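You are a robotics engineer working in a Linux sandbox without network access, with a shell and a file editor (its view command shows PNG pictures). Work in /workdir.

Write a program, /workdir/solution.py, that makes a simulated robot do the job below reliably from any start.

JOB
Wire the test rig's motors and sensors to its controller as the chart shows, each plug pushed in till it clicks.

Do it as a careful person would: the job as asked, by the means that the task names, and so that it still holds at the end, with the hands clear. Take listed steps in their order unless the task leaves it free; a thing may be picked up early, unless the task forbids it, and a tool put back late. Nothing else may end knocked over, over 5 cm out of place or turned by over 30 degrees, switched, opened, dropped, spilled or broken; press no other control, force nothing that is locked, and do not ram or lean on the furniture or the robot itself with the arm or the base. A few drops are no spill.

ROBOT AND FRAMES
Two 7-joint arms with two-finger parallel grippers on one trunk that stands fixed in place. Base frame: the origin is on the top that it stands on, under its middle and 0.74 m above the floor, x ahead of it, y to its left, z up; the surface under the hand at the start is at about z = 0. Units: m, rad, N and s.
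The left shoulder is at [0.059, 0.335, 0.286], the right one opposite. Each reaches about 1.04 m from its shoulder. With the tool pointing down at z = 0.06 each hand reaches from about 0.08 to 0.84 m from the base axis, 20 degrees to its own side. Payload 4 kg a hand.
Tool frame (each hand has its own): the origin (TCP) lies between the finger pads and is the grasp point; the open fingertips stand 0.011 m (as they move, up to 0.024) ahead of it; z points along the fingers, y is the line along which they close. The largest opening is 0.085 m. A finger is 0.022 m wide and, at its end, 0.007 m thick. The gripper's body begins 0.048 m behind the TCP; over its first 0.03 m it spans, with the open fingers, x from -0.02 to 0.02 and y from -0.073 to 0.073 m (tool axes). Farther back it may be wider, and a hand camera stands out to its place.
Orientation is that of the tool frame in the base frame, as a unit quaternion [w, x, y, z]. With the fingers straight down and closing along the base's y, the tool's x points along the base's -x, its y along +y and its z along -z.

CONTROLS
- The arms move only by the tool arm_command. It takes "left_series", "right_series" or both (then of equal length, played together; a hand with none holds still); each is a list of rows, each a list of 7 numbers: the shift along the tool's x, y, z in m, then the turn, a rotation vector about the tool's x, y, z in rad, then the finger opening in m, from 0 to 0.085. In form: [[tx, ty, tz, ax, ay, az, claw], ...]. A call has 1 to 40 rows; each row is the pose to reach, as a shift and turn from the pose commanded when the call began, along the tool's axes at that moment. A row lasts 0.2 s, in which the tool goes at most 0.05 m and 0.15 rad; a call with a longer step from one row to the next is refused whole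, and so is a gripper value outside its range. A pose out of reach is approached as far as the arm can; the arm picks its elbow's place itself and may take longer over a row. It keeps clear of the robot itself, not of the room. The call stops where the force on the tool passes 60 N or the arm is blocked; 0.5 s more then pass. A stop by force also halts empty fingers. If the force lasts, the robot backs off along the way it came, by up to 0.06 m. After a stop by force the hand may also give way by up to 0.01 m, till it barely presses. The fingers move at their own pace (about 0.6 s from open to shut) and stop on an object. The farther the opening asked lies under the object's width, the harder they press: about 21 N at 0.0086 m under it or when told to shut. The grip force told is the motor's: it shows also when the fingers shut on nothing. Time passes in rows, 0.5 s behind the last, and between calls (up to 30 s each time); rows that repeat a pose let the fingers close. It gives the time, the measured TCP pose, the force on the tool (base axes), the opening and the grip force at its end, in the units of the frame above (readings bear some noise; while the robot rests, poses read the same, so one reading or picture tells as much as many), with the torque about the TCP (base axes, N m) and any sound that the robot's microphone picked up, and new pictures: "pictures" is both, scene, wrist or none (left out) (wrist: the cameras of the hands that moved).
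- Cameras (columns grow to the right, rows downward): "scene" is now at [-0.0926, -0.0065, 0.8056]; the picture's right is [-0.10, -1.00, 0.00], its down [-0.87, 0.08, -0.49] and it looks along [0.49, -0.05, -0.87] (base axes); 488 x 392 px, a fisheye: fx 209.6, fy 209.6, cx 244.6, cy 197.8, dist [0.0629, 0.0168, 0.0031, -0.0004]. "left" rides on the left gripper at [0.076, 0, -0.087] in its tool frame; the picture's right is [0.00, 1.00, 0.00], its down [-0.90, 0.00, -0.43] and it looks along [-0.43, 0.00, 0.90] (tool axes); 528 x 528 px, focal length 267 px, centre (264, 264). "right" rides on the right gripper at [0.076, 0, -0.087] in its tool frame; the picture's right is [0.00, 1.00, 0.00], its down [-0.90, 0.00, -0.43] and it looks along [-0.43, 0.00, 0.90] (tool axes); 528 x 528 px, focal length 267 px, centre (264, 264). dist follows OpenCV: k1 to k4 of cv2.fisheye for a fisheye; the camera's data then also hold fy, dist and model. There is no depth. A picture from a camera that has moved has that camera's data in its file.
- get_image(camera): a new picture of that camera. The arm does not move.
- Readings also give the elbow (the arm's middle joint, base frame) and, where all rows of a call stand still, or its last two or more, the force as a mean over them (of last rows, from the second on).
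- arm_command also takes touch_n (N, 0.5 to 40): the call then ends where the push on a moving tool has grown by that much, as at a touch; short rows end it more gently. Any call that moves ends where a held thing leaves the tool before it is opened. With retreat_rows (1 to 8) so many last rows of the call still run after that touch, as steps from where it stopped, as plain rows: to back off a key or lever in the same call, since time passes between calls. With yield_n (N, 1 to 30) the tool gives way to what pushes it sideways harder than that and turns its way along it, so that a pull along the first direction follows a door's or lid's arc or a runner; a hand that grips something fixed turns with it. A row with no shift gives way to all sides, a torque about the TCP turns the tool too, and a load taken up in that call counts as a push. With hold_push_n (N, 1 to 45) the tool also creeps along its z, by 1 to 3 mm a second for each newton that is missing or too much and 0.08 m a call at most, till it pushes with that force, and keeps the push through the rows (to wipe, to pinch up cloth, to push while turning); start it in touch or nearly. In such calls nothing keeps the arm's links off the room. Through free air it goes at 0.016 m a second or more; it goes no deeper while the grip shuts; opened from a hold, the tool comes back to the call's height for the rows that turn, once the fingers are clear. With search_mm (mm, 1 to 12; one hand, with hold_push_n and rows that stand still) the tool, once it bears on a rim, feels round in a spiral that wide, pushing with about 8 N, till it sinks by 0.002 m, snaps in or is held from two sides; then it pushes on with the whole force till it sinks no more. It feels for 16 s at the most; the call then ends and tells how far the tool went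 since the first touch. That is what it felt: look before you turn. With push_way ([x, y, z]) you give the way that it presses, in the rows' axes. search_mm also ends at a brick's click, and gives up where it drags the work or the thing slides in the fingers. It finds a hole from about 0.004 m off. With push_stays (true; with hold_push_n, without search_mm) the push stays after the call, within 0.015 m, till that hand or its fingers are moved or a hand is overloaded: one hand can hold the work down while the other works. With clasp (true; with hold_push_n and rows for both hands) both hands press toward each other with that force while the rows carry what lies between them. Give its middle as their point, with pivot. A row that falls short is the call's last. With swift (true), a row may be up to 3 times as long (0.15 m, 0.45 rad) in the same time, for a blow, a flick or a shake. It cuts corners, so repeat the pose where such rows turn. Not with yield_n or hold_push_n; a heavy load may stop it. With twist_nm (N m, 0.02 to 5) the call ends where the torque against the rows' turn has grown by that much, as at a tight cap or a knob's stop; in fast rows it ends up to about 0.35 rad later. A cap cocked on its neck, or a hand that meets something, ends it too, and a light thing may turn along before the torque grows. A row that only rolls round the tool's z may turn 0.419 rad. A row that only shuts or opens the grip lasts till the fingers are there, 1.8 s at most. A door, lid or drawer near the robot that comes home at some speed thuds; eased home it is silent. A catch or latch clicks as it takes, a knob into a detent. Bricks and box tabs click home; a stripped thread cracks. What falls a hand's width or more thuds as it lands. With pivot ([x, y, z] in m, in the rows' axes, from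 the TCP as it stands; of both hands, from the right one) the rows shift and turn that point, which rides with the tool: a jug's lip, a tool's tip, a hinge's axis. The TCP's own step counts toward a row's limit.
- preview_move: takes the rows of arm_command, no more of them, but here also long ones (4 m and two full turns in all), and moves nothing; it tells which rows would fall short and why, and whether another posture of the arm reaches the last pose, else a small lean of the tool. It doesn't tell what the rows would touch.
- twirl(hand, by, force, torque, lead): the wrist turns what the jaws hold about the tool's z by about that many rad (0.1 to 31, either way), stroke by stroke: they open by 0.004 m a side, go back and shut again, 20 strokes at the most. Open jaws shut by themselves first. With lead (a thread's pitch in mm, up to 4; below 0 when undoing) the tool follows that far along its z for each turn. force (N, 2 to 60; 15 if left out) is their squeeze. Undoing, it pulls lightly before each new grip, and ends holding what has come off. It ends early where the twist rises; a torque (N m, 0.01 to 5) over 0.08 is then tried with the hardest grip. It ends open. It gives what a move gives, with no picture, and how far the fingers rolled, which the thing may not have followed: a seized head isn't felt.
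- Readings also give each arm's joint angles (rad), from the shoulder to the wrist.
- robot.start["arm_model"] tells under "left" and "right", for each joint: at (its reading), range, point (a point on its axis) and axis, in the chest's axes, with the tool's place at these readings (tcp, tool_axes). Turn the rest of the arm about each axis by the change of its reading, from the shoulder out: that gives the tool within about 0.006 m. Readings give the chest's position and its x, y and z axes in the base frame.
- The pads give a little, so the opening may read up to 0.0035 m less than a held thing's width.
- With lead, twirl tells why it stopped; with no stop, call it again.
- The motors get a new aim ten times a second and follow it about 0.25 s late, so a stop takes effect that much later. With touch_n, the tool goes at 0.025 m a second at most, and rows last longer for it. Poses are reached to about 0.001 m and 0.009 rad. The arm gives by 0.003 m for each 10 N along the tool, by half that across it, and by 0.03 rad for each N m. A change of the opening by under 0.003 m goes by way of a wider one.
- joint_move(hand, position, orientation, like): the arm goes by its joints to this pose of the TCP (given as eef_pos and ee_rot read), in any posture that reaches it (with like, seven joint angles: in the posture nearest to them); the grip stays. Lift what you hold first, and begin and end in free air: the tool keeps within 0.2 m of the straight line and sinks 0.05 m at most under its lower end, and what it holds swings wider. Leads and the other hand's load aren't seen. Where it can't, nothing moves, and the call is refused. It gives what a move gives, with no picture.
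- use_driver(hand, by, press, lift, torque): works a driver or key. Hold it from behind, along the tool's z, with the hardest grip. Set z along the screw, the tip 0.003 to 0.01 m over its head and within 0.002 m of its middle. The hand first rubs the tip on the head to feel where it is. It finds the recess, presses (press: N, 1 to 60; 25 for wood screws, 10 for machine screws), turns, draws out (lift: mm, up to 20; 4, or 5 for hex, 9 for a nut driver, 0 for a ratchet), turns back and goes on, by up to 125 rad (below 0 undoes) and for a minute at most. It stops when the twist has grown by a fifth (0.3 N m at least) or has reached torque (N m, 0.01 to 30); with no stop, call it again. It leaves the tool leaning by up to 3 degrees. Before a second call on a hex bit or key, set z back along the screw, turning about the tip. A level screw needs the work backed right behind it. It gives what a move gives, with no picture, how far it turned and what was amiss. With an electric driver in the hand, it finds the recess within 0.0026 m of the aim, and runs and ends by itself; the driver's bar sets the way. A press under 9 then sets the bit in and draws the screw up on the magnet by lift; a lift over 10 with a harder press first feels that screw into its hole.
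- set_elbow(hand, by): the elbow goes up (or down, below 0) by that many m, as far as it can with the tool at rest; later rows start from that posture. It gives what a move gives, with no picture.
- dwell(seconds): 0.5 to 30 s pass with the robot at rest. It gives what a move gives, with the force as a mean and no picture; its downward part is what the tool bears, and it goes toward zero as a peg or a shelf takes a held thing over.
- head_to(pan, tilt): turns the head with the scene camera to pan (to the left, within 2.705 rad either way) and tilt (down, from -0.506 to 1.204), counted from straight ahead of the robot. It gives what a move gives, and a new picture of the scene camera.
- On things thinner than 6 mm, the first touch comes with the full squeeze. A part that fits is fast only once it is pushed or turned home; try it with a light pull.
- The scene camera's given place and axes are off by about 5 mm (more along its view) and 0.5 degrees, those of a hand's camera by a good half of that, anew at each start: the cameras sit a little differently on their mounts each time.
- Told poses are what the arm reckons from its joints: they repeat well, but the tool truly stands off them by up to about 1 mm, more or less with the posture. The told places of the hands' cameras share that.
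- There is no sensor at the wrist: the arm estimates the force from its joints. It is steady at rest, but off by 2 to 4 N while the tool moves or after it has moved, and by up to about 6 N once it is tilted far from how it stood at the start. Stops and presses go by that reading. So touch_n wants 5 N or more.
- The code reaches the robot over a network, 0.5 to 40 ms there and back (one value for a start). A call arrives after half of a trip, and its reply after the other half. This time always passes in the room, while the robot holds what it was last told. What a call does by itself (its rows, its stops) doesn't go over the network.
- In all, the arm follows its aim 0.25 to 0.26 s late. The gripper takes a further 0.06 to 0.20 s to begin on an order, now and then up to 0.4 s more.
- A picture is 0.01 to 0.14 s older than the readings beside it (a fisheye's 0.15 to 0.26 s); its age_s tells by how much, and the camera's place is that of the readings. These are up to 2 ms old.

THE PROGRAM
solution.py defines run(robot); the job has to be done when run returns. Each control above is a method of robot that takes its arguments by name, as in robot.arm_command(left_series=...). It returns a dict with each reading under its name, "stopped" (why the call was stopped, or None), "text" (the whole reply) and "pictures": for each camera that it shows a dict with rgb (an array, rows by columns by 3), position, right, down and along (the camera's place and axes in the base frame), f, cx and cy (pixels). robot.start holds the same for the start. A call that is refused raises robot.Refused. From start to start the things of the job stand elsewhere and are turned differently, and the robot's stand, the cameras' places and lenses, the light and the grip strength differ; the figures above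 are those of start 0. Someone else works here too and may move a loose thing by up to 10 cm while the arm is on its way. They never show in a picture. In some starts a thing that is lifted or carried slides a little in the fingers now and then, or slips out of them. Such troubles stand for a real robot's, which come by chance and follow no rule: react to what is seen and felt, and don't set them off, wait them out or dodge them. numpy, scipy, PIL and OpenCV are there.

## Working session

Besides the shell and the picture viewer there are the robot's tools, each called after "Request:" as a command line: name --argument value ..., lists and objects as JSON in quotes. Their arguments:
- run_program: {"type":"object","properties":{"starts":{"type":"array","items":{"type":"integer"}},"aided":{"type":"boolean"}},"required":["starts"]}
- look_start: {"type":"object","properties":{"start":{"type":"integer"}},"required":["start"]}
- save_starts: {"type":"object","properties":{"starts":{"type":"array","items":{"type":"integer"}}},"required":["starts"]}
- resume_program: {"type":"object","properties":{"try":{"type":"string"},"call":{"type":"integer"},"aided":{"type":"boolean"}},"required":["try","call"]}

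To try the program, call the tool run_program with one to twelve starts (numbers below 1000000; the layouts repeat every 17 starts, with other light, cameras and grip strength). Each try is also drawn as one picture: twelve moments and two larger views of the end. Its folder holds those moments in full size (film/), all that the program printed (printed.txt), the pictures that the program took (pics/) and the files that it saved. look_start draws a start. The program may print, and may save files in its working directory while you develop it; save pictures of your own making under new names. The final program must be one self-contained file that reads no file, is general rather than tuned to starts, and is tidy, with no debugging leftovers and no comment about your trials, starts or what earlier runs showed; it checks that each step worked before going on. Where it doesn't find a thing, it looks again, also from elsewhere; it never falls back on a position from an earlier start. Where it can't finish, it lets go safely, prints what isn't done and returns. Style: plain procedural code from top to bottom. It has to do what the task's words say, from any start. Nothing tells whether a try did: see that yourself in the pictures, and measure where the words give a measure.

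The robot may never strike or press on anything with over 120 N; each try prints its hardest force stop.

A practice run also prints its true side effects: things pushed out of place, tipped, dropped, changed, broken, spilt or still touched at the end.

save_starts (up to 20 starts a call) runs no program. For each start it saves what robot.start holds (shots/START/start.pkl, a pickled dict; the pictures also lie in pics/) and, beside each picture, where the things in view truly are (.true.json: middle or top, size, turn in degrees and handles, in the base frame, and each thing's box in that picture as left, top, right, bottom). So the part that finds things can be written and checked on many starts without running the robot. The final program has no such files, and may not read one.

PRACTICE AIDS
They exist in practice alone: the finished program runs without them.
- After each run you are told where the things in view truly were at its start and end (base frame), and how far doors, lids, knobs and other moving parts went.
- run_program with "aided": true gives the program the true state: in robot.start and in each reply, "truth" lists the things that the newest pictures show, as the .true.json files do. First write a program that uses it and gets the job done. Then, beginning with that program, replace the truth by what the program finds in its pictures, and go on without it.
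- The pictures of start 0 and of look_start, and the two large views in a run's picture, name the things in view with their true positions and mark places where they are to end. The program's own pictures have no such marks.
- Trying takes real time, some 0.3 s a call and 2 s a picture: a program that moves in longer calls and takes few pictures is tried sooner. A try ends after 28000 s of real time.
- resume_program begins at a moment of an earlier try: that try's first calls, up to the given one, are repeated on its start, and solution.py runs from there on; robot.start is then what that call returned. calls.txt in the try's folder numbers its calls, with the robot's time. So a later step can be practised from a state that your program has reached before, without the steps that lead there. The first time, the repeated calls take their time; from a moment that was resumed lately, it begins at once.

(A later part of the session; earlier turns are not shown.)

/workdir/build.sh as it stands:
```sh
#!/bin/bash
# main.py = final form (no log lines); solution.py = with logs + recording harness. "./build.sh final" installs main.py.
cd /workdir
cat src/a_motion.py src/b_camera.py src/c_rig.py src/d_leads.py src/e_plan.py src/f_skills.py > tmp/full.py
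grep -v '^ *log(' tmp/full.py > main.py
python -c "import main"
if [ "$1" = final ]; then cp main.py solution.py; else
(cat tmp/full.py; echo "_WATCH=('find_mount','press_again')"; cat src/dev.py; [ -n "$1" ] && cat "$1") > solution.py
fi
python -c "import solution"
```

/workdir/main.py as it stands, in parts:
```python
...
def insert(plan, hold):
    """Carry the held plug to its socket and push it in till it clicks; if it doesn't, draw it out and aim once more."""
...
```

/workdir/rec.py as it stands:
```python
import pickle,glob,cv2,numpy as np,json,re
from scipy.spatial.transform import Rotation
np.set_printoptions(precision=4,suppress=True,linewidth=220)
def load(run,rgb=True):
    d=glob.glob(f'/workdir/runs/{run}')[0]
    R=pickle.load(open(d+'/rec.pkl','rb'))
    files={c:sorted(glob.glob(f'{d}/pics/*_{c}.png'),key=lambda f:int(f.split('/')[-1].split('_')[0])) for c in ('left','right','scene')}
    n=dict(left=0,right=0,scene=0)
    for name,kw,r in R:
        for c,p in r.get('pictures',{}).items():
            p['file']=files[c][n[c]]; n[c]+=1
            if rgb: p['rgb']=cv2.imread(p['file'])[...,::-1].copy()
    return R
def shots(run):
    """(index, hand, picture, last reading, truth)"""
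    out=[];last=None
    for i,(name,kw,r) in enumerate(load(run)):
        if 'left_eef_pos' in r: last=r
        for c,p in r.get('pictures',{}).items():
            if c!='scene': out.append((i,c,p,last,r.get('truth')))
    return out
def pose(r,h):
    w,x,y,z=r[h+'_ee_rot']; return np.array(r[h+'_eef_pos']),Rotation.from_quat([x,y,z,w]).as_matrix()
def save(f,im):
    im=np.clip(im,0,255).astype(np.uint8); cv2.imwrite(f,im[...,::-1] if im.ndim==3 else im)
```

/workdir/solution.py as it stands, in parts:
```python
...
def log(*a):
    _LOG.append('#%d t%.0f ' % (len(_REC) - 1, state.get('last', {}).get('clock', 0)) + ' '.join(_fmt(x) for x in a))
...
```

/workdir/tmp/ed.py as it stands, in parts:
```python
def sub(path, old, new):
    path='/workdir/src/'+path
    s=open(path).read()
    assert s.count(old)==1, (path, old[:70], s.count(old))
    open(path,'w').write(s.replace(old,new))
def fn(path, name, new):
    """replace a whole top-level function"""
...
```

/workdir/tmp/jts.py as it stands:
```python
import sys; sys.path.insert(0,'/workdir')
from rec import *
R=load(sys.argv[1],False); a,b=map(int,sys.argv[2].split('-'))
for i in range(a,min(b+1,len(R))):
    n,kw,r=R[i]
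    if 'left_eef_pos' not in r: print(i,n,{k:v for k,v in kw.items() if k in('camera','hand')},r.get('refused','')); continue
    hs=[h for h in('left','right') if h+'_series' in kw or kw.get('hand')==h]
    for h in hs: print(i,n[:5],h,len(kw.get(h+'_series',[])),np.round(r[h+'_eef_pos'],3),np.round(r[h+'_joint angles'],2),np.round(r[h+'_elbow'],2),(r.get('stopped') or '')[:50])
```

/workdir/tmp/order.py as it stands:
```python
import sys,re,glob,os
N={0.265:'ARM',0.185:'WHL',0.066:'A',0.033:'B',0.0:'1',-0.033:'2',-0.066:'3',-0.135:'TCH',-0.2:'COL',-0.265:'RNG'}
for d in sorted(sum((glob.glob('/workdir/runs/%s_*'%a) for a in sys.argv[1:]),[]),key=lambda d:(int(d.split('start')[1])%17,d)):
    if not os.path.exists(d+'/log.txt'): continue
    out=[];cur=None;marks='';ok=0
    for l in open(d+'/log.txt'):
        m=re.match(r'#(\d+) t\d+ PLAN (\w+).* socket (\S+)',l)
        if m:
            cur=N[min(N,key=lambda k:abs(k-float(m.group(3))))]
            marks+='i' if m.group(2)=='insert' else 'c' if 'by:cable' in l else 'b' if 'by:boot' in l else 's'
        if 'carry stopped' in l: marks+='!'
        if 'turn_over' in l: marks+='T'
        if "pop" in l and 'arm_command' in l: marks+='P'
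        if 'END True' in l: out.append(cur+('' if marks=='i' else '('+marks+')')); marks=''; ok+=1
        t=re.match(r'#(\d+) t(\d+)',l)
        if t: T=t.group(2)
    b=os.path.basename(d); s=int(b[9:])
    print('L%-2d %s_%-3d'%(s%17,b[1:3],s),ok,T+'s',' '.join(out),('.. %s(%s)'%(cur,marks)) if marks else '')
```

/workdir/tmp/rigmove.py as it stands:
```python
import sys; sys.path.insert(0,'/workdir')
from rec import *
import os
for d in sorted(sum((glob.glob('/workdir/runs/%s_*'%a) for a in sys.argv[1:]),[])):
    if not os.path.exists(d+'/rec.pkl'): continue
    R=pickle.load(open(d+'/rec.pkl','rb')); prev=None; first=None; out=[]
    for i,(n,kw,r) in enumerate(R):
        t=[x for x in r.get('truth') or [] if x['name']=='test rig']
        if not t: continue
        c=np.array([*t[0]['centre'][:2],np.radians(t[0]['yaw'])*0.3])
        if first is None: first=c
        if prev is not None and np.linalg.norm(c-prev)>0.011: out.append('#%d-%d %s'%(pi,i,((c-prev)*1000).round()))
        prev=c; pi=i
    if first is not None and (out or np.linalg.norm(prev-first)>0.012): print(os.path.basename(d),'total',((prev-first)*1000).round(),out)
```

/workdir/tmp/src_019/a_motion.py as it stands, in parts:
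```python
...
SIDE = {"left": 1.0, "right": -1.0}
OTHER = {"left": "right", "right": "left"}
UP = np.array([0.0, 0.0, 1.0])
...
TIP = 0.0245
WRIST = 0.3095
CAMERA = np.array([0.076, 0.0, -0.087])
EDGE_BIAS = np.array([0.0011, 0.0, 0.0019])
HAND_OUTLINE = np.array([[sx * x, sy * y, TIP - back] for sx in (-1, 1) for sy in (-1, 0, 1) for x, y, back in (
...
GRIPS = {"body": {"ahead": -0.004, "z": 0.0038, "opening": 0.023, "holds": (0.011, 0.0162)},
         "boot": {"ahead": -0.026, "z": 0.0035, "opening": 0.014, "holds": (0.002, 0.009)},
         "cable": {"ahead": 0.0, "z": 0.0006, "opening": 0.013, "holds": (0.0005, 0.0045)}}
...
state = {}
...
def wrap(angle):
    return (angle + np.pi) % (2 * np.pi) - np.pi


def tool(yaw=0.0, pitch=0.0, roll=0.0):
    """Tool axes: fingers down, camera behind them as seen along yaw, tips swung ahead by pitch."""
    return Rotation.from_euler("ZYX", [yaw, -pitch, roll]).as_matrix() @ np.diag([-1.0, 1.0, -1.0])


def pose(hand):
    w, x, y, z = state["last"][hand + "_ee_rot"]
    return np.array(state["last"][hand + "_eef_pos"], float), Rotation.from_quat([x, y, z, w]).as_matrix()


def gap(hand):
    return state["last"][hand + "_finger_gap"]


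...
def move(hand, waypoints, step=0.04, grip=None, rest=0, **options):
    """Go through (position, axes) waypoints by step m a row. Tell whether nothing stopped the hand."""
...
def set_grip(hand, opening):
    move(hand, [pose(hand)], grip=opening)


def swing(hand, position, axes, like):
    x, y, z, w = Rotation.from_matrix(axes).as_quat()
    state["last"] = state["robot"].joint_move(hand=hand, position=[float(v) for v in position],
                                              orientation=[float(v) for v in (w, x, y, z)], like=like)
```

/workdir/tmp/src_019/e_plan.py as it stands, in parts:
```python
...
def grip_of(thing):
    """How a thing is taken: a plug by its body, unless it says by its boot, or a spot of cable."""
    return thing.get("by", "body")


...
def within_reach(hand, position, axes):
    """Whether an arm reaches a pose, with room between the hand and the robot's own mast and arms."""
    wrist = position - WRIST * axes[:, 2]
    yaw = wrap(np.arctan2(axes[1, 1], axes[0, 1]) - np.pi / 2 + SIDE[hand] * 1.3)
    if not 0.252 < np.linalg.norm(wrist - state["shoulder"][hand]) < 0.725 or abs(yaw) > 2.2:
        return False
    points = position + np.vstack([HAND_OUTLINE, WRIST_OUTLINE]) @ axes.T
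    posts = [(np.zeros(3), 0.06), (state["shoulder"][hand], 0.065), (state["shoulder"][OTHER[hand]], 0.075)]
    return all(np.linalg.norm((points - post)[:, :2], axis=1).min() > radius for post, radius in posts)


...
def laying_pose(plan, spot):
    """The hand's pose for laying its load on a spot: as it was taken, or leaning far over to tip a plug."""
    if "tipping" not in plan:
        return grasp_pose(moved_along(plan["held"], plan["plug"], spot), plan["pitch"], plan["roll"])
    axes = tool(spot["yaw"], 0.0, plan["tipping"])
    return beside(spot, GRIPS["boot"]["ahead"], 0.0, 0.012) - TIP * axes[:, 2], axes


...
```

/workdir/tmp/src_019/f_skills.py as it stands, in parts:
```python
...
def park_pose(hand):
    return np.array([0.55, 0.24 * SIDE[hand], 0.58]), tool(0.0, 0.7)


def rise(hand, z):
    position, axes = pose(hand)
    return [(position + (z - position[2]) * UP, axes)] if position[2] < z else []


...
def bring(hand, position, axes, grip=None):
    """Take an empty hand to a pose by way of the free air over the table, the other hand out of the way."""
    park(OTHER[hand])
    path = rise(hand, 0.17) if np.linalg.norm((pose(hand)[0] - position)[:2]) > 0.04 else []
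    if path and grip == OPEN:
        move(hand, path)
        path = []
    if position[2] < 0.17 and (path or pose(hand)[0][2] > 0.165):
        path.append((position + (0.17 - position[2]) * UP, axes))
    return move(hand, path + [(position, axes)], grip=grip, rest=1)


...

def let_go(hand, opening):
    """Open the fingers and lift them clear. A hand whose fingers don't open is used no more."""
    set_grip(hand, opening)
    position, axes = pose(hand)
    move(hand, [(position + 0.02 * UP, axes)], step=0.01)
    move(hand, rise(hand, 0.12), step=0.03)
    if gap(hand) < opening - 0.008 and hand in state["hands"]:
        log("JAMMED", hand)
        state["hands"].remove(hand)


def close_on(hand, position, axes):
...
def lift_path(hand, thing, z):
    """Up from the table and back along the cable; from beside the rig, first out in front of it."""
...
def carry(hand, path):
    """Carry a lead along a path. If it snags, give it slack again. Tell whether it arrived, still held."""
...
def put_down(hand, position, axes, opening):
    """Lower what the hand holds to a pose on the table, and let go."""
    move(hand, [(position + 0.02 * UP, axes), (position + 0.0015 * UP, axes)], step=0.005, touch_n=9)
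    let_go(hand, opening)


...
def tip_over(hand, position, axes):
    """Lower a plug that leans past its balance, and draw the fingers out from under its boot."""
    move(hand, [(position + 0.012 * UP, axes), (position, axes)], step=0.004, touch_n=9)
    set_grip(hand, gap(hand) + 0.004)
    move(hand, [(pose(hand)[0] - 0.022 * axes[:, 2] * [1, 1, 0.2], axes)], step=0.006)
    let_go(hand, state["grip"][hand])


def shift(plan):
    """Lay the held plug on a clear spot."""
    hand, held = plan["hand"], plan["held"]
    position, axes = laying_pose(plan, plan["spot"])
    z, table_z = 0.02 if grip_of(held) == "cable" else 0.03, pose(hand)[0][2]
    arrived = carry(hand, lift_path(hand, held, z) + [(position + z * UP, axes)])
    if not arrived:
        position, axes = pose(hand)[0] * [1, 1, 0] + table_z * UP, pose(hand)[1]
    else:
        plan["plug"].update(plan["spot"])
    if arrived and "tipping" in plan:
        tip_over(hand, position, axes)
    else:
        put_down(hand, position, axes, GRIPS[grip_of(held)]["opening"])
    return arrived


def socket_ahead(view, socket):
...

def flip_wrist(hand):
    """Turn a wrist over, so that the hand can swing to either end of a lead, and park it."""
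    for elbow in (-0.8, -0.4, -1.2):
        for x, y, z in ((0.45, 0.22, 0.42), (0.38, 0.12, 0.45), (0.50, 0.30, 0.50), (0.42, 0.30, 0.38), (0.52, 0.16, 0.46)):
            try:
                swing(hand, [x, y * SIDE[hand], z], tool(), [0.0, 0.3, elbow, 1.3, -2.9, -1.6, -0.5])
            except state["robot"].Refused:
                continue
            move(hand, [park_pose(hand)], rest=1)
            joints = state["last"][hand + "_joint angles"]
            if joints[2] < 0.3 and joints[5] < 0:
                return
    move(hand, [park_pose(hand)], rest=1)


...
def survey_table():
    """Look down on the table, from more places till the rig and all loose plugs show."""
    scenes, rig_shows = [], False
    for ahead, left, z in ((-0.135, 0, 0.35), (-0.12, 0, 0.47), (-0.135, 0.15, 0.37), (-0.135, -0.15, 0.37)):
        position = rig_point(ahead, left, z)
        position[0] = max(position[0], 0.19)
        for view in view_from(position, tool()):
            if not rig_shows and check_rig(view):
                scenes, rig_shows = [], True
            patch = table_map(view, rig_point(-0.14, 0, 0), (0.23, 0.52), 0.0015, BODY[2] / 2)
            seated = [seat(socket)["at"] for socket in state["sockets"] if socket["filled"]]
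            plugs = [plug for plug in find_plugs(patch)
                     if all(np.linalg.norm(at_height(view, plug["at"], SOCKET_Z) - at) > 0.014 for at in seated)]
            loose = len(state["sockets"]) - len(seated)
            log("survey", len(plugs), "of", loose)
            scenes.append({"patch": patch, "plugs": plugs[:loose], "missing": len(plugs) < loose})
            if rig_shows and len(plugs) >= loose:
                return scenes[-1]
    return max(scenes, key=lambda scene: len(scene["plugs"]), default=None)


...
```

```bash
cd /workdir/tmp; cat > e31.py <<'E'
from ed import *
sub('a_motion.py','WRIST = 0.3095\n','WRIST = 0.3095\nUPPER_ARM = 0.42\n')
sub('e_plan.py','''    """Whether an arm reaches a pose, with room between the hand and the robot's own mast and arms."""
    wrist = position - WRIST * axes[:, 2]
    yaw = wrap(np.arctan2(axes[1, 1], axes[0, 1]) - np.pi / 2 + SIDE[hand] * 1.3)
    if not 0.252 < np.linalg.norm(wrist - state["shoulder"][hand]) < 0.725 or abs(yaw) > 2.2:
        return False
''','''    """Whether an arm reaches a pose without leaning back, with room between the hand and the robot's mast and arms."""
    wrist = position - WRIST * axes[:, 2] - state["shoulder"][hand]
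    if (not 0.252 < np.linalg.norm(wrist) < 0.725 or np.linalg.norm(wrist - UPPER_ARM * UP) < 0.26
            or abs(wrap(yaw_of(axes) + SIDE[hand] * 1.3)) > 2.2):
        return False
''')
sub('a_motion.py','''def pose(hand):''','''def yaw_of(axes):
    return np.arctan2(-axes[0, 1], axes[1, 1])


def pose(hand):''')
fn('f_skills.py','flip_wrist','')
fn('f_skills.py','park','''def parked(hand):
    """Whether an arm waits in its working posture: elbow ahead of the shoulder, wrist turned over."""
    joints = state["last"][hand + "_joint angles"]
    return (np.linalg.norm(pose(hand)[0] - park_pose(hand)[0]) < 0.02
            and joints[1] > -0.2 and joints[2] < 0.4 and joints[5] < 0)


def take_posture(hand):
    """Swing an arm into the posture in which its hand can turn to either end of a lead, and park it."""
    for elbow in (-0.8, -0.4, -1.2):
        for x, y, z in ((0.38, 0.12, 0.45), (0.45, 0.22, 0.42), (0.50, 0.30, 0.50), (0.42, 0.30, 0.38), (0.52, 0.16, 0.46)):
            try:
                swing(hand, [x, y * SIDE[hand], z], tool(), [0.0, 0.3, elbow, 1.3, -2.9, -1.6, -0.5])
            except state["robot"].Refused:
                continue
            move(hand, [park_pose(hand)], rest=1)
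            if parked(hand):
                return
    move(hand, [park_pose(hand)], rest=1)


def park(hand):
    """Take a hand out of the way. Tell whether it got there."""
    if np.linalg.norm(pose(hand)[0] - park_pose(hand)[0]) > 0.02:
        move(hand, rise(hand, 0.17) + [(np.array([0.36, 0.05 * SIDE[hand], 0.36]), tool(0.0, 0.2)), park_pose(hand)])
        if not parked(hand) and pose(hand)[0][2] > 0.15:
            log("POSTURE", hand, np.array(state["last"][hand + "_joint angles"]))
            take_posture(hand)
    return np.linalg.norm(pose(hand)[0] - park_pose(hand)[0]) < 0.1
''')
sub('f_skills.py','''    park(OTHER[hand])
    path = rise(hand, 0.17) if''','''    if not park(OTHER[hand]):
        return False
    path = rise(hand, 0.17) if''')
sub('f_skills.py','        flip_wrist(hand)\n','        take_posture(hand)\n')
fn('f_skills.py','let_go','''def let_go(hand, opening):
    """Open the fingers and lift them clear, so wide that no plug hangs on. A hand that doesn't open is used no more."""
    set_grip(hand, opening)
    position, axes = pose(hand)
    move(hand, [(position + 0.02 * UP, axes)], step=0.01)
    set_grip(hand, max(opening, 0.034))
    move(hand, rise(hand, 0.12), step=0.03)
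    if gap(hand) < state["grip"][hand] - 0.012 and hand in state["hands"]:
        log("JAMMED", hand)
        state["hands"].remove(hand)
''')
fn('f_skills.py','shift','''def shift(plan):
    """Lay the held plug on a clear spot; if its lead snags on the way, lay it down there."""
    hand, held = plan["hand"], plan["held"]
    position, axes = laying_pose(plan, plan["spot"])
    z, table_z = 0.02 if grip_of(held) == "cable" else 0.03, pose(hand)[0][2]
    arrived = carry(hand, lift_path(hand, held, z) + [(position + z * UP, axes)])
    if arrived:
        plan["plug"].update(plan["spot"])
    else:
        position = pose(hand)[0] * [1, 1, 0] + table_z * UP
        axes = tool(yaw_of(pose(hand)[1]), plan["pitch"], plan["roll"])
    if arrived and "tipping" in plan:
        tip_over(hand, position, axes)
    else:
        put_down(hand, position, axes, GRIPS[grip_of(held)]["opening"])
    return arrived
''')
sub('f_skills.py','''        position[0] = max(position[0], 0.19)
''','''        position[:2] = np.clip(position[:2], [0.19, -0.22], [0.4, 0.22])
''')
E
python e31.py; cd ..; ./build.sh; python - <<'E'
import solution as S, numpy as np
S.state['shoulder']={h:np.array([0.06,0.333*S.SIDE[h],0.286]) for h in S.HANDS}
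for y in (0.3,-1.2,2.0): print(y,S.yaw_of(S.tool(y,0.08,0.0)),S.yaw_of(S.tool(y,0.0,0.9)),S.yaw_of(S.tool(y,0.3,0.4)))
for x in (0.19,0.26):
  for z in (0.35,0.37,0.47):
    print(x,z,' '.join(''.join(h[0] if S.within_reach(h,np.array([x,y,z]),S.tool()) else '-' for h in S.HANDS) for y in np.arange(-0.22,0.23,0.04)))
for p in ((0.21, 0.02, 0.42), (0.21, 0.15, 0.46), (0.21, -0.15, 0.46), (0.30, 0.0, 0.50)): print(p,[S.within_reach(h,np.array(p),S.tool()) for h in S.HANDS])
E
grep -h -A1 'REFUSED joint' runs/019*/log.txt runs/016*/log.txt | grep -c REFUSED; python tmp/jts.py 019_start44 0-13;  python tmp/jts.py 019_start35 0-12
```

```text
0.3 0.30000000000000004 0.3 0.42429979601360546
-1.2 -1.2 -1.1999999999999997 -1.0757002039863945
2.0 1.9999999999999998 2.0 2.1242997960136054
0.19 0.35 l- l- l- lr lr lr lr lr lr -r -r -r
0.19 0.37 l- l- l- lr lr lr lr lr lr -r -r -r
0.19 0.47 -- l- l- lr lr lr lr lr lr -r -r --
0.26 0.35 l- l- lr lr lr lr lr lr lr lr -r -r
0.26 0.37 l- l- lr lr lr lr lr lr lr lr -r -r
0.26 0.47 -- -r lr lr lr lr lr lr lr lr l- --
(0.21, 0.02, 0.42) [True, True]
(0.21, 0.15, 0.46) [False, True]
(0.21, -0.15, 0.46) [True, False]
(0.3, 0.0, 0.5) [True, True]
22
1 arm_c right 5 [ 0.42 -0.24  0.42] [ 2.38 -0.53  1.44  1.37  0.54  1.81  2.32] [ 0.22 -0.47  0.65] 
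2 arm_c left 6 [0.42 0.24 0.42] [-0.05  0.16 -0.36  1.34  0.05  1.66  2.84] [0.12 0.34 0.7 ] 
3 get_image {'camera': 'left'} 
4 joint_move {'hand': 'left'} it found no way there; nothing moved
5 joint left 0 [0.38 0.12 0.45] [ 0.06  0.24 -0.73  1.19 -2.98 -1.77 -0.74] [0.16 0.33 0.7 ] 
6 arm_c left 8 [0.551 0.24  0.58 ] [-0.24  0.05 -0.58  1.17 -2.9  -1.27 -0.32] [0.08 0.34 0.71] 
7 get_image {'camera': 'left'} 
8 get_image {'camera': 'right'} 
9 joint_move {'hand': 'right'} it found no way there; nothing moved
10 joint right 0 [ 0.38 -0.12  0.45] [ 0.06  0.24 -0.72  1.19 -2.98 -1.77 -0.74] [ 0.15 -0.33  0.7 ] 
11 arm_c right 8 [ 0.551 -0.24   0.581] [-0.23  0.05 -0.57  1.17 -2.89 -1.27 -0.32] [ 0.08 -0.34  0.71] 
12 get_image {'camera': 'right'} 
13 arm_c right 13 [0.209 0.021 0.42 ] [ 0.46  0.28 -0.99  1.3  -2.91 -1.69 -1.4 ] [ 0.16 -0.29  0.69] 
1 arm_c right 5 [ 0.42 -0.24  0.42] [-0.54  0.26 -1.07  1.32  0.24  1.68  2.66] [ 0.15 -0.39  0.69] 
2 arm_c left 4 [0.42  0.24  0.421] [-0.22  0.18 -0.58  1.33  0.1   1.66  2.8 ] [0.13 0.35 0.7 ] 
3 get_image {'camera': 'left'} 
4 joint left 0 [0.45 0.22 0.42] [-0.19  0.28 -0.67  1.23 -2.97 -1.69 -0.44] [0.17 0.36 0.69] 
5 arm_c left 7 [0.55 0.24 0.58] [-0.28  0.05 -0.63  1.17 -2.88 -1.27 -0.33] [0.07 0.34 0.71] 
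6 get_image {'camera': 'left'} 
7 get_image {'camera': 'right'} 
8 joint right 0 [ 0.45 -0.22  0.42] [-0.2   0.28 -0.68  1.23 -2.96 -1.69 -0.44] [ 0.17 -0.36  0.69] 
9 arm_c right 7 [ 0.55  -0.24   0.581] [-0.29  0.06 -0.64  1.16 -2.88 -1.28 -0.32] [ 0.08 -0.34  0.71] 
10 get_image {'camera': 'right'} 
11 arm_c right 13 [0.211 0.021 0.418] [ 0.46  0.28 -0.99  1.3  -2.9  -1.68 -1.4 ] [ 0.16 -0.29  0.69] 
12 get_image {'camera': 'right'} 
```

```bash
cd /workdir/tmp; cat > e32.py <<'E'
from ed import *
sub('a_motion.py','    return np.arctan2(-axes[0, 1], axes[1, 1])','    return np.arctan2(-axes[1, 0], -axes[0, 0])')
sub('f_skills.py','((0.38, 0.12, 0.45), (0.45, 0.22, 0.42), ','((0.45, 0.22, 0.42), (0.38, 0.12, 0.45), ')
E
python e32.py; cat > x_posture.py <<'E'
_wire = wire
def wire():
    if state["rig"]["middle"][1] > 0.115:
        park("right"); park("left")
        move("left", [(np.array([0.244, 0.268, 0.371]), tool())])
        move("left", [(np.array([0.259, 0.016, 0.37]), tool())])
        move("left", [(np.array([0.36, 0.05, 0.36]), tool(0.0, 0.2)), park_pose("left")])
        move("left", [(np.array([0.41, -0.24, 0.17]), tool(-1.4, 0.08))])
        log("bad posture", np.array(state["last"]["left_joint angles"]))
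    _wire()
E
cd ..; ./build.sh tmp/x_posture.py; python -c "
import solution as S
print(S.yaw_of(S.tool(0.3,0.3,0.4)))"
```

```text
0.30000000000000004
```

Request:
run_program --starts '[46,51,53,54,55,60,62,63,64,65,67,43]' --aided true

```text
start 46: the program ran to its end; ended at 606 s after 315 calls; force stops 0; side effects: none; picture: runs/020_start46/film.png
truly, at the start (base frame, m): black lead middle [0.169, 0.128, 0.003]; lead plug middle [0.2, 0.347, 0.007], turned -8.0 degrees; lead plug middle [0.137, -0.092, 0.007], turned 172.0 degrees; black lead middle [0.236, 0.218, 0.003]; lead plug middle [0.227, 0.439, 0.007], turned 2.0 degrees; lead plug middle [0.246, -0.004, 0.007], turned -177.0 degrees; black lead middle [0.246, 0.033, 0.003]; lead plug middle [0.273, 0.253, 0.007], turned -7.0 degrees; lead plug middle [0.219, -0.187, 0.007], turned 173.0 degrees; black lead middle [0.284, 0.054, 0.003]; lead plug middle [0.312, 0.274, 0.007], turned -7.0 degrees; lead plug middle [0.256, -0.166, 0.007], turned 173.0 degrees; black lead middle [0.377, -0.02, 0.003]; lead plug middle [0.34, 0.198, 0.007], turned 10.0 degrees; lead plug middle [0.414, -0.239, 0.007], turned -170.0 degrees; test rig middle [0.448, 0.132, 0.043], turned -87.0 degrees
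truly, at the end (base frame, m): black lead middle [0.268, 0.277, 0.017]; lead plug middle [0.376, 0.162, 0.036], turned -88.0 degrees; black lead middle [0.287, -0.008, 0.021]; lead plug middle [0.378, 0.129, 0.036], turned -87.0 degrees; black lead middle [0.272, 0.051, 0.014]; lead plug middle [0.379, 0.096, 0.036], turned -88.0 degrees; black lead middle [0.284, 0.205, 0.016]; lead plug middle [0.37, 0.313, 0.036], turned -87.0 degrees; lead plug middle [0.375, 0.195, 0.036], turned -88.0 degrees; black lead middle [0.31, 0.046, 0.017]; lead plug middle [0.379, 0.063, 0.036], turned -88.0 degrees

start 51: the program ran to its end; ended at 868 s after 449 calls; force stops 0; side effects: none; picture: runs/020_start51/film.png
truly, at the start (base frame, m): black lead middle [0.16, -0.123, 0.003]; lead plug middle [0.088, 0.084, 0.007], turned 16.0 degrees; lead plug middle [0.186, -0.334, 0.007], turned 171.0 degrees; black lead middle [0.15, 0.027, 0.004]; lead plug middle [0.184, 0.243, 0.007], turned 2.0 degrees; lead plug middle [0.102, -0.185, 0.007], turned 178.0 degrees; black lead middle [0.217, 0.031, 0.003]; lead plug middle [0.22, 0.253, 0.007], turned -1.0 degrees; lead plug middle [0.216, -0.19, 0.007], turned -180.0 degrees; black lead middle [0.242, -0.035, 0.003]; lead plug middle [0.244, 0.187, 0.007], turned -1.0 degrees; black lead middle [0.286, -0.038, 0.003]; lead plug middle [0.291, -0.259, 0.007], turned -179.0 degrees; wiring chart middle [0.582, -0.005, 0.133], turned -88.0 degrees; test rig middle [0.401, -0.03, 0.043], turned -92.0 degrees; cleaning caddy middle [0.33, 0.485, 0.023], turned -90.0 degrees
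truly, at the end (base frame, m): black lead middle [0.236, -0.143, 0.018]; lead plug middle [0.332, -0.028, 0.036], turned -91.0 degrees; lead plug middle [0.325, -0.292, 0.036], turned -94.0 degrees; black lead middle [0.234, 0.124, 0.018]; lead plug middle [0.339, 0.237, 0.036], turned -91.0 degrees; lead plug middle [0.333, 0.005, 0.036], turned -92.0 degrees; black lead middle [0.23, -0.094, 0.017]; lead plug middle [0.332, -0.061, 0.036], turned -92.0 degrees; lead plug middle [0.329, -0.163, 0.036], turned -91.0 degrees; black lead middle [0.238, 0.137, 0.016]; lead plug middle [0.337, 0.157, 0.036], turned -92.0 degrees; lead plug middle [0.334, 0.038, 0.036], turned -92.0 degrees; black lead middle [0.225, -0.143, 0.018]; lead plug middle [0.331, -0.094, 0.036], turned -92.0 degrees; lead plug middle [0.327, -0.228, 0.036], turned -91.0 degrees

start 53: the program ran to its end; ended at 571 s after 310 calls; force stops 0; side effects: none; picture: runs/020_start53/film.png
truly, at the start (base frame, m): black lead middle [0.252, -0.086, 0.004]; lead plug middle [0.182, 0.122, 0.007], turned 15.0 degrees; lead plug middle [0.304, -0.298, 0.007], turned -165.0 degrees; black lead middle [0.215, 0.078, 0.003]; lead plug middle [0.208, 0.299, 0.007], turned 4.0 degrees; lead plug middle [0.201, -0.142, 0.007], turned 175.0 degrees; black lead middle [0.28, -0.03, 0.004]; lead plug middle [0.267, 0.187, 0.007], turned 14.0 degrees; lead plug middle [0.235, -0.244, 0.007], turned 161.0 degrees; black lead middle [0.304, 0.005, 0.003]; lead plug middle [0.309, 0.227, 0.007], turned -1.0 degrees; lead plug middle [0.298, -0.216, 0.007], turned 179.0 degrees; black lead middle [0.388, 0.148, 0.003]; lead plug middle [0.428, 0.366, 0.007], turned -11.0 degrees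; lead plug middle [0.349, -0.07, 0.007], turned 170.0 degrees; test rig middle [0.448, 0.001, 0.045], turned -89.0 degrees
truly, at the end (base frame, m): black lead middle [0.3, -0.105, 0.022]; lead plug middle [0.403, 0.01, 0.036], turned -93.0 degrees; lead plug middle [0.388, -0.253, 0.036], turned -96.0 degrees; black lead middle [0.327, 0.13, 0.028]; lead plug middle [0.416, 0.275, 0.036], turned -92.0 degrees; lead plug middle [0.405, 0.043, 0.036], turned -94.0 degrees; black lead middle [0.284, -0.068, 0.016]; lead plug middle [0.401, -0.023, 0.036], turned -91.0 degrees; lead plug middle [0.396, -0.124, 0.036], turned -93.0 degrees; black lead middle [0.298, -0.082, 0.016]; lead plug middle [0.4, -0.055, 0.036], turned -93.0 degrees; lead plug middle [0.392, -0.189, 0.036], turned -94.0 degrees; black lead middle [0.315, 0.091, 0.019]; lead plug middle [0.411, 0.195, 0.036], turned -91.0 degrees; lead plug middle [0.405, 0.076, 0.036], turned -92.0 degrees

start 54: the program ran to its end; ended at 786 s after 403 calls; force stops 0; side effects: none; picture: runs/020_start54/film.png
truly, at the start (base frame, m): black lead middle [0.166, 0.038, 0.003]; lead plug middle [0.202, 0.256, 0.007], turned -9.0 degrees; lead plug middle [0.129, -0.181, 0.007], turned 171.0 degrees; black lead middle [0.233, 0.103, 0.003]; lead plug middle [0.243, 0.324, 0.007], turned -3.0 degrees; lead plug middle [0.223, -0.119, 0.007], turned 177.0 degrees; black lead middle [0.269, 0.052, 0.003]; lead plug middle [0.277, 0.273, 0.007], turned -2.0 degrees; lead plug middle [0.261, -0.169, 0.007], turned 178.0 degrees; black lead middle [0.333, 0.166, 0.004]; lead plug middle [0.352, 0.386, 0.007], turned -5.0 degrees; lead plug middle [0.316, -0.054, 0.007],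 turned 175.0 degrees; black lead middle [0.333, 0.009, 0.004]; lead plug middle [0.344, 0.228, 0.007], turned -7.0 degrees; lead plug middle [0.32, -0.212, 0.007], turned 175.0 degrees; test rig middle [0.436, 0.014, 0.043], turned -89.0 degrees
truly, at the end (base frame, m): black lead middle [0.339, 0.107, 0.037]; lead plug middle [0.367, 0.279, 0.036], turned -84.0 degrees; lead plug middle [0.369, 0.049, 0.036], turned -91.0 degrees; black lead middle [0.274, -0.116, 0.021]; lead plug middle [0.368, 0.016, 0.036], turned -90.0 degrees; lead plug middle [0.371, -0.25, 0.036], turned -90.0 degrees; black lead middle [0.255, -0.075, 0.018]; lead plug middle [0.37, -0.017, 0.036], turned -90.0 degrees; lead plug middle [0.371, -0.12, 0.036], turned -90.0 degrees; black lead middle [0.299, 0.106, 0.018]; lead plug middle [0.369, 0.2, 0.036], turned -89.0 degrees; lead plug middle [0.368, 0.08, 0.035], turned -84.0 degrees; black lead middle [0.33, -0.036, 0.031]; lead plug middle [0.37, -0.05, 0.036], turned -93.0 degrees; lead plug middle [0.37, -0.183, 0.036], turned -94.0 degrees

start 55: the program ran to its end; ended at 891 s after 489 calls; force stops 0; side effects: none; picture: runs/020_start55/film.png
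truly, at the start (base frame, m): black lead middle [0.136, 0.151, 0.003]; lead plug middle [0.145, -0.07, 0.007], turned -178.0 degrees; black lead middle [0.191, 0.169, 0.003]; lead plug middle [0.189, 0.391, 0.007], turned 0.0 degrees; lead plug middle [0.192, -0.052, 0.007], turned -180.0 degrees; black lead middle [0.231, 0.056, 0.003]; lead plug middle [0.21, 0.277, 0.007], turned 6.0 degrees; lead plug middle [0.256, -0.164, 0.007], turned -171.0 degrees; black lead middle [0.248, 0.147, 0.003]; lead plug middle [0.237, 0.369, 0.007], turned 2.0 degrees; lead plug middle [0.269, -0.073, 0.007], turned -170.0 degrees; black lead middle [0.304, 0.088, 0.003]; lead plug middle [0.304, 0.31, 0.007], turned 0.0 degrees; lead plug middle [0.303, -0.133, 0.007], turned 180.0 degrees; wiring chart middle [0.582, 0.056, 0.133], turned -92.0 degrees; test rig middle [0.393, 0.102, 0.043], turned -90.0 degrees
truly, at the end (base frame, m): black lead middle [0.226, 0.233, 0.021]; lead plug middle [0.321, 0.366, 0.037], turned -88.0 degrees; lead plug middle [0.323, 0.134, 0.036], turned -90.0 degrees; black lead middle [0.227, -0.031, 0.021]; lead plug middle [0.323, 0.102, 0.036], turned -90.0 degrees; lead plug middle [0.324, -0.164, 0.036], turned -90.0 degrees; black lead middle [0.227, 0.192, 0.015]; lead plug middle [0.321, 0.287, 0.036], turned -92.0 degrees; lead plug middle [0.323, 0.167, 0.036], turned -89.0 degrees; black lead middle [0.21, 0.026, 0.016]; lead plug middle [0.322, 0.068, 0.036], turned -90.0 degrees; lead plug middle [0.323, -0.034, 0.036], turned -90.0 degrees; black lead middle [0.239, 0.011, 0.021]; lead plug middle [0.323, 0.036, 0.036], turned -90.0 degrees; lead plug middle [0.321, -0.1, 0.036], turned -86.0 degrees

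start 60: the program ran to its end; ended at 588 s after 330 calls; force stops 0; side effects: none; picture: runs/020_start60/film.png
truly, at the start (base frame, m): black lead middle [0.178, -0.079, 0.003]; lead plug middle [0.181, 0.143, 0.007], turned -1.0 degrees; black lead middle [0.245, 0.08, 0.003]; lead plug middle [0.246, 0.301, 0.007], turned 0.0 degrees; lead plug middle [0.243, -0.142, 0.007], turned 180.0 degrees; black lead middle [0.358, -0.077, 0.003]; lead plug middle [0.362, 0.145, 0.007], turned -1.0 degrees; lead plug middle [0.354, -0.298, 0.007], turned 179.0 degrees; black lead middle [0.293, -0.069, 0.003]; lead plug middle [0.293, 0.152, 0.007], turned 0.0 degrees; lead plug middle [0.292, -0.291, 0.007], turned 180.0 degrees; black lead middle [0.318, 0.073, 0.003]; lead plug middle [0.31, 0.294, 0.007], turned 2.0 degrees; lead plug middle [0.326, -0.149, 0.007], turned -178.0 degrees; test rig middle [0.459, 0.004, 0.043], turned -89.0 degrees; wiring chart middle [0.636, -0.004, 0.133], turned -91.0 degrees
truly, at the end (base frame, m): black lead middle [0.293, -0.129, 0.02]; lead plug middle [0.389, 0.002, 0.035], turned -89.0 degrees; lead plug middle [0.393, -0.262, 0.036], turned -90.0 degrees; black lead middle [0.283, 0.148, 0.017]; lead plug middle [0.383, 0.267, 0.036], turned -89.0 degrees; lead plug middle [0.388, 0.036, 0.036], turned -89.0 degrees; black lead middle [0.303, -0.087, 0.016]; lead plug middle [0.39, -0.064, 0.036], turned -88.0 degrees; lead plug middle [0.392, -0.197, 0.036], turned -91.0 degrees; black lead middle [0.288, -0.074, 0.015]; lead plug middle [0.39, -0.03, 0.036], turned -89.0 degrees; lead plug middle [0.392, -0.133, 0.036], turned -89.0 degrees; black lead middle [0.293, 0.086, 0.017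]; lead plug middle [0.384, 0.187, 0.036], turned -88.0 degrees; lead plug middle [0.387, 0.068, 0.036], turned -89.0 degrees

start 62: the program ran to its end; ended at 568 s after 316 calls; force stops 0; side effects: none; picture: runs/020_start62/film.png
truly, at the start (base frame, m): black lead middle [0.185, -0.141, 0.003]; lead plug middle [0.196, 0.08, 0.007], turned -3.0 degrees; black lead middle [0.245, 0.024, 0.003]; lead plug middle [0.261, 0.245, 0.007], turned -4.0 degrees; lead plug middle [0.228, -0.197, 0.007], turned 176.0 degrees; black lead middle [0.286, -0.113, 0.003]; lead plug middle [0.276, 0.108, 0.007], turned 3.0 degrees; lead plug middle [0.296, -0.335, 0.007], turned -175.0 degrees; black lead middle [0.303, -0.041, 0.003]; lead plug middle [0.302, 0.18, 0.007], turned 0.0 degrees; lead plug middle [0.304, -0.263, 0.007], turned -179.0 degrees; black lead middle [0.354, -0.034, 0.003]; lead plug middle [0.36, 0.187, 0.007], turned -2.0 degrees; lead plug middle [0.347, -0.256, 0.007], turned 178.0 degrees; test rig middle [0.454, -0.064, 0.043], turned -88.0 degrees; wiring chart middle [0.638, -0.058, 0.133], turned -90.0 degrees
truly, at the end (base frame, m): black lead middle [0.298, 0.044, 0.026]; lead plug middle [0.376, 0.198, 0.036], turned -86.0 degrees; lead plug middle [0.385, -0.033, 0.036], turned -89.0 degrees; black lead middle [0.295, -0.195, 0.02]; lead plug middle [0.384, -0.067, 0.035], turned -88.0 degrees; lead plug middle [0.395, -0.331, 0.036], turned -88.0 degrees; black lead middle [0.279, -0.136, 0.014]; lead plug middle [0.387, -0.1, 0.036], turned -86.0 degrees; lead plug middle [0.39, -0.201, 0.036], turned -88.0 degrees; black lead middle [0.287, 0.013, 0.017]; lead plug middle [0.38, 0.118, 0.036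], turned -87.0 degrees; lead plug middle [0.382, -0.001, 0.036], turned -87.0 degrees; black lead middle [0.313, -0.149, 0.018]; lead plug middle [0.388, -0.132, 0.036], turned -88.0 degrees; lead plug middle [0.391, -0.266, 0.036], turned -89.0 degrees

start 63: the program ran to its end; ended at 617 s after 341 calls; force stops 0; side effects: none; picture: runs/020_start63/film.png
truly, at the start (base frame, m): black lead middle [0.169, 0.128, 0.003]; lead plug middle [0.2, 0.347, 0.007], turned -8.0 degrees; lead plug middle [0.137, -0.092, 0.007], turned 172.0 degrees; black lead middle [0.236, 0.218, 0.003]; lead plug middle [0.228, 0.439, 0.007], turned 2.0 degrees; lead plug middle [0.246, -0.004, 0.007], turned -177.0 degrees; black lead middle [0.246, 0.033, 0.003]; lead plug middle [0.273, 0.253, 0.007], turned -7.0 degrees; lead plug middle [0.219, -0.187, 0.007], turned 173.0 degrees; black lead middle [0.284, 0.054, 0.003]; lead plug middle [0.312, 0.274, 0.007], turned -7.0 degrees; lead plug middle [0.256, -0.166, 0.007], turned 173.0 degrees; black lead middle [0.377, -0.02, 0.003]; lead plug middle [0.34, 0.198, 0.007], turned 10.0 degrees; lead plug middle [0.414, -0.239, 0.007], turned -170.0 degrees; test rig middle [0.448, 0.132, 0.043], turned -88.0 degrees
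truly, at the end (base frame, m): black lead middle [0.275, 0.269, 0.017]; lead plug middle [0.387, 0.158, 0.036], turned -85.0 degrees; black lead middle [0.304, -0.016, 0.023]; lead plug middle [0.39, 0.125, 0.036], turned -85.0 degrees; black lead middle [0.283, 0.026, 0.017]; lead plug middle [0.393, 0.093, 0.036], turned -85.0 degrees; lead plug middle [0.401, -0.009, 0.036], turned -85.0 degrees; black lead middle [0.297, 0.019, 0.015]; lead plug middle [0.395, 0.06, 0.036], turned -86.0 degrees; black lead middle [0.304, 0.189, 0.02]; lead plug middle [0.374, 0.309, 0.036], turned -83.0 degrees; lead plug middle [0.385, 0.191, 0.036], turned -86.0 degrees

start 64: the program ran to its end; ended at 639 s after 338 calls; force stops 0; side effects: none; picture: runs/020_start64/film.png
truly, at the start (base frame, m): black lead middle [0.208, -0.038, 0.003]; lead plug middle [0.215, 0.181, 0.007], turned -4.0 degrees; lead plug middle [0.216, -0.258, 0.007], turned -176.0 degrees; black lead middle [0.19, 0.065, 0.005]; lead plug middle [0.156, 0.283, 0.007], turned 9.0 degrees; lead plug middle [0.238, -0.149, 0.007], turned -157.0 degrees; black lead middle [0.285, 0.092, 0.003]; lead plug middle [0.271, 0.311, 0.007], turned 9.0 degrees; lead plug middle [0.291, -0.13, 0.007], turned -177.0 degrees; black lead middle [0.259, 0.002, 0.003]; lead plug middle [0.245, 0.222, 0.007], turned 10.0 degrees; lead plug middle [0.252, -0.22, 0.007], turned 177.0 degrees; black lead middle [0.337, -0.008, 0.003]; lead plug middle [0.325, 0.213, 0.007], turned 3.0 degrees; lead plug middle [0.35, -0.229, 0.007], turned -177.0 degrees; test rig middle [0.455, 0.024, 0.043], turned -89.0 degrees
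truly, at the end (base frame, m): black lead middle [0.325, -0.072, 0.03]; lead plug middle [0.385, 0.023, 0.036], turned -89.0 degrees; lead plug middle [0.388, -0.241, 0.036], turned -93.0 degrees; black lead middle [0.295, 0.145, 0.022]; lead plug middle [0.383, 0.055, 0.037], turned -87.0 degrees; black lead middle [0.282, 0.114, 0.014]; black lead middle [0.275, -0.037, 0.015]; lead plug middle [0.385, -0.01, 0.036], turned -90.0 degrees; lead plug middle [0.387, -0.113, 0.036], turned -90.0 degrees; black lead middle [0.306, -0.054, 0.017]; lead plug middle [0.385, -0.043, 0.036], turned -92.0 degrees; lead plug middle [0.387, -0.177, 0.036], turned -92.0 degrees

start 65: the program ran to its end; ended at 577 s after 308 calls; force stops 0; side effects: none; picture: runs/020_start65/film.png
truly, at the start (base frame, m): black lead middle [0.155, -0.022, 0.003]; lead plug middle [0.129, 0.198, 0.007], turned 7.0 degrees; lead plug middle [0.18, -0.242, 0.007], turned -173.0 degrees; black lead middle [0.243, 0.04, 0.003]; lead plug middle [0.248, 0.261, 0.007], turned -1.0 degrees; lead plug middle [0.239, -0.181, 0.007], turned 179.0 degrees; black lead middle [0.318, -0.141, 0.004]; lead plug middle [0.372, 0.073, 0.007], turned -21.0 degrees; lead plug middle [0.291, -0.36, 0.007], turned 175.0 degrees; black lead middle [0.315, -0.168, 0.003]; lead plug middle [0.31, 0.044, 0.007], turned -18.0 degrees; lead plug middle [0.346, -0.383, 0.007], turned -179.0 degrees; black lead middle [0.347, -0.033, 0.003]; lead plug middle [0.364, 0.187, 0.007], turned -12.0 degrees; lead plug middle [0.325, -0.252, 0.007], turned 169.0 degrees; test rig middle [0.464, 0.003, 0.043], turned -90.0 degrees
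truly, at the end (base frame, m): black lead middle [0.289, 0.154, 0.017]; lead plug middle [0.392, 0.268, 0.036], turned -88.0 degrees; lead plug middle [0.394, 0.036, 0.036], turned -91.0 degrees; black lead middle [0.298, -0.13, 0.019]; lead plug middle [0.394, 0.003, 0.036], turned -90.0 degrees; lead plug middle [0.393, -0.262, 0.036], turned -90.0 degrees; black lead middle [0.3, -0.065, 0.016]; lead plug middle [0.393, -0.029, 0.036], turned -92.0 degrees; lead plug middle [0.394, -0.132, 0.036], turned -89.0 degrees; black lead middle [0.308, 0.083, 0.016]; lead plug middle [0.393, 0.188, 0.036], turned -90.0 degrees; lead plug middle [0.394, 0.069, 0.036], turned -89.0 degrees; black lead middle [0.325, -0.08, 0.017]; lead plug middle [0.394, -0.063, 0.036], turned -90.0 degrees; lead plug middle [0.394, -0.196, 0.036], turned -92.0 degrees

start 67: the program ran to its end; ended at 596 s after 327 calls; force stops 0; side effects: none; picture: runs/020_start67/film.png
truly, at the start (base frame, m): black lead middle [0.177, 0.103, 0.003]; lead plug middle [0.157, -0.117, 0.007], turned 175.0 degrees; black lead middle [0.226, 0.033, 0.003]; lead plug middle [0.236, -0.189, 0.007], turned -177.0 degrees; black lead middle [0.298, -0.067, 0.003]; lead plug middle [0.27, 0.153, 0.007], turned 7.0 degrees; lead plug middle [0.327, -0.286, 0.007], turned -172.0 degrees; black lead middle [0.308, 0.074, 0.004]; lead plug middle [0.352, -0.143, 0.007], turned -159.0 degrees; black lead middle [0.333, 0.009, 0.003]; lead plug middle [0.336, 0.23, 0.007], turned -1.0 degrees; lead plug middle [0.33, -0.212, 0.007], turned -179.0 degrees; wiring chart middle [0.638, -0.022, 0.133], turned -90.0 degrees; test rig middle [0.448, -0.022, 0.043], turned -87.0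 degrees; cleaning caddy middle [0.38, 0.485, 0.023], turned -90.0 degrees
truly, at the end (base frame, m): black lead middle [0.267, 0.122, 0.017]; lead plug middle [0.365, 0.24, 0.036], turned -87.0 degrees; lead plug middle [0.376, 0.008, 0.036], turned -88.0 degrees; black lead middle [0.288, -0.159, 0.018]; lead plug middle [0.377, -0.025, 0.036], turned -87.0 degrees; lead plug middle [0.389, -0.29, 0.035], turned -88.0 degrees; black lead middle [0.295, 0.037, 0.018]; lead plug middle [0.368, 0.159, 0.036], turned -85.0 degrees; lead plug middle [0.374, 0.041, 0.036], turned -87.0 degrees; black lead middle [0.317, -0.051, 0.021]; lead plug middle [0.379, -0.058, 0.036], turned -88.0 degrees; lead plug middle [0.383, -0.16, 0.036], turned -87.0 degrees; black lead middle [0.298, -0.114, 0.019]; lead plug middle [0.38, -0.091, 0.036], turned -88.0 degrees; lead plug middle [0.385, -0.224, 0.036], turned -89.0 degrees

start 43: the program ran to its end; ended at 593 s after 332 calls; force stops 0; side effects: none; picture: runs/020_start43/film.png
truly, at the start (base frame, m): black lead middle [0.178, -0.079, 0.003]; black lead middle [0.245, 0.08, 0.003]; lead plug middle [0.243, -0.142, 0.007], turned 180.0 degrees; black lead middle [0.358, -0.077, 0.003]; lead plug middle [0.362, 0.145, 0.007], turned -1.0 degrees; lead plug middle [0.354, -0.298, 0.007], turned 179.0 degrees; black lead middle [0.293, -0.069, 0.003]; lead plug middle [0.293, 0.152, 0.007], turned 0.0 degrees; lead plug middle [0.292, -0.291, 0.007], turned 180.0 degrees; black lead middle [0.318, 0.073, 0.003]; lead plug middle [0.31, 0.294, 0.007], turned 2.0 degrees; lead plug middle [0.326, -0.149, 0.007], turned -178.0 degrees; test rig middle [0.459, 0.004, 0.043], turned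 -89.0 degrees; wiring chart middle [0.636, -0.004, 0.133], turned -91.0 degrees; cleaning caddy middle [0.38, 0.485, 0.023], turned -90.0 degrees
truly, at the end (base frame, m): black lead middle [0.294, -0.129, 0.02]; lead plug middle [0.389, 0.002, 0.036], turned -89.0 degrees; lead plug middle [0.394, -0.263, 0.036], turned -90.0 degrees; black lead middle [0.284, 0.148, 0.018]; lead plug middle [0.384, 0.267, 0.036], turned -89.0 degrees; lead plug middle [0.388, 0.035, 0.036], turned -89.0 degrees; black lead middle [0.302, -0.088, 0.016]; lead plug middle [0.39, -0.064, 0.036], turned -88.0 degrees; lead plug middle [0.391, -0.197, 0.036], turned -91.0 degrees; black lead middle [0.288, -0.075, 0.015]; lead plug middle [0.389, -0.031, 0.036], turned -89.0 degrees; lead plug middle [0.391, -0.133, 0.036], turned -89.0 degrees; black lead middle [0.292, 0.085, 0.017]; lead plug middle [0.385, 0.187, 0.036], turned -88.0 degrees; lead plug middle [0.387, 0.068, 0.036], turned -87.0 degrees
```

```bash
cd /workdir; cat > tmp/verify.py <<'E'
# verify.py RUNPREFIX: wiring from the truth of the last overview of aided runs
import sys,glob,os; sys.path.insert(0,'/workdir')
from rec import *
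N={.265:'ARM',.185:'WHL',.066:'A',.033:'B',0:'1',-.033:'2',-.066:'3',-.135:'TCH',-.2:'COL',-.265:'RNG'}
GOOD={frozenset(p) for p in (('ARM','B'),('WHL','A'),('RNG','1'),('TCH','2'),('COL','3'))}
for pre in sys.argv[1:]:
  for d in sorted(glob.glob(f'/workdir/runs/{pre}_start*')):
    run=os.path.basename(d); R=load(run,False)
    T=[r['truth'] for n,kw,r in R if n=='get_image' and r.get('truth')][-1]
    rig=[t for t in T if t['name']=='test rig'][0]; yaw=np.radians(rig['yaw']+90); leads=[]; depth=[]
    for t in T:
        if t['name']=='black lead': leads.append([])
        if t['name']=='lead plug':
            v=np.array(t['centre'])-rig['centre']; a=v[0]*np.cos(yaw)+v[1]*np.sin(yaw); l=-v[0]*np.sin(yaw)+v[1]*np.cos(yaw)
            leads[-1].append(N[min(N,key=lambda k:abs(k-l))] if t['centre'][2]>0.03 else 'loose'); depth.append((l,a))
    depth=np.array(depth); res=depth[:,1]-np.polyval(np.polyfit(*depth.T,1),depth[:,0])
    print(run,'OK ' if {frozenset(l) for l in leads}==GOOD else 'BAD '+str(leads),'depth %.1f'%(depth[:,1].mean()*1000),'res %.1f..%.1f'%(res.min()*1000,res.max()*1000))
E
python tmp/verify.py 020 019; python tmp/order.py 020; python tmp/rigmove.py 020; grep -h -E 'POSTURE|bad posture|JAMMED|thud|pop' runs/020*/log.txt | cut -c1-150
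```

```text
020_start43 OK  depth -70.5 res -1.1..0.7
020_start46 OK  depth -70.8 res -1.2..0.9
020_start51 OK  depth -70.9 res -0.4..0.6
020_start53 OK  depth -71.6 res -1.0..0.9
020_start54 OK  depth -70.7 res -1.2..1.1
020_start55 OK  depth -70.6 res -2.0..0.9
020_start60 OK  depth -70.5 res -0.8..0.8
020_start62 OK  depth -70.8 res -1.3..1.0
020_start63 OK  depth -70.6 res -0.9..0.7
020_start64 OK  depth -70.6 res -1.1..0.7
020_start65 OK  depth -71.5 res -1.0..0.7
020_start67 OK  depth -71.2 res -0.9..0.6
019_start35 OK  depth -71.1 res -0.5..0.5
019_start37 BAD [['1', 'RNG'], ['2', 'TCH'], ['ARM', 'A'], ['WHL', 'B'], ['3', 'COL']] depth -71.2 res -2.6..1.3
019_start38 OK  depth -70.7 res -1.5..0.8
019_start39 OK  depth -70.9 res -1.3..0.6
019_start40 OK  depth -71.4 res -0.7..0.9
019_start41 OK  depth -70.9 res -0.9..1.1
019_start42 OK  depth -71.3 res -2.2..1.0
019_start44 OK  depth -70.5 res -1.3..0.6
019_start46 BAD [['loose', 'loose'], ['loose', 'loose'], ['loose', 'loose'], ['loose', 'loose'], ['loose', 'loose']] depth -187.9 res -132.8..137.6
019_start47 OK  depth -71.1 res -1.2..1.0
019_start48 OK  depth -71.1 res -0.7..0.5
019_start49 OK  depth -71.2 res -1.2..0.4
L0  20_51  10 868s COL 3 WHL A(iibicsbscbccici) TCH(ii) 2 ARM B RNG 1 
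L2  20_53  10 571s WHL A COL 3 TCH 2 ARM B RNG 1 
L3  20_54  11 786s COL 3(si) WHL(si) A(iP) COL TCH 2 ARM B RNG(biici) 1 
L4  20_55  10 891s COL(si) 3 WHL A(ibibci) TCH(i!s!ibi) 2 RNG 1 B ARM(cci) 
L9  20_43  10 593s COL 3 WHL A TCH 2(ibici) ARM B RNG 1 
L9  20_60  10 588s COL 3 WHL A TCH 2(ibici) ARM B RNG(si) 1 
L11 20_62  10 568s COL 3 WHL A TCH 2(bi) ARM B RNG 1 
L12 20_46  10 606s COL 3 WHL A TCH 2 RNG 1 ARM(si) B 
L12 20_63  10 617s WHL A COL 3 TCH 2 RNG 1 ARM(si) B 
L13 20_64  10 639s COL 3 WHL A TCH 2 RNG 1 ARM B(bbibci) 
L14 20_65  10 577s COL 3(bi) WHL A TCH 2 ARM B RNG 1 
L16 20_67  10 596s COL 3 WHL A(ii!si) TCH 2 ARM B RNG 1 
020_start53 total [ 26.   6. -21.] ['#32-33 [ 21.   6. -26.]']
020_start63 total [12. -1. 16.] ['#31-32 [11. -1. 16.]']
#32 t82 bad posture [ 3.081 -0.812  1.707  1.613 -2.171 -0.997 -0.412]
#34 t87 POSTURE left [ 2.248 -0.421  1.216  1.213 -2.194 -1.539 -0.737]
#158 arm_command stopped=stopped in row 3 (left hand): it sank and bears again, or is held from two sides; the commanded pose is now the measured one 
#230 arm_command stopped=stopped in row 6 (left hand): the force on the tool changed by as much as was asked; the commanded pose now lies on the row's
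#57 t112 bad posture [ 3.065 -0.665  1.634  1.436 -2.185 -1.407 -0.59 ]
#70 t126 POSTURE left [ 2.208 -0.353  1.297  1.208 -2.302 -1.475 -0.679]
```

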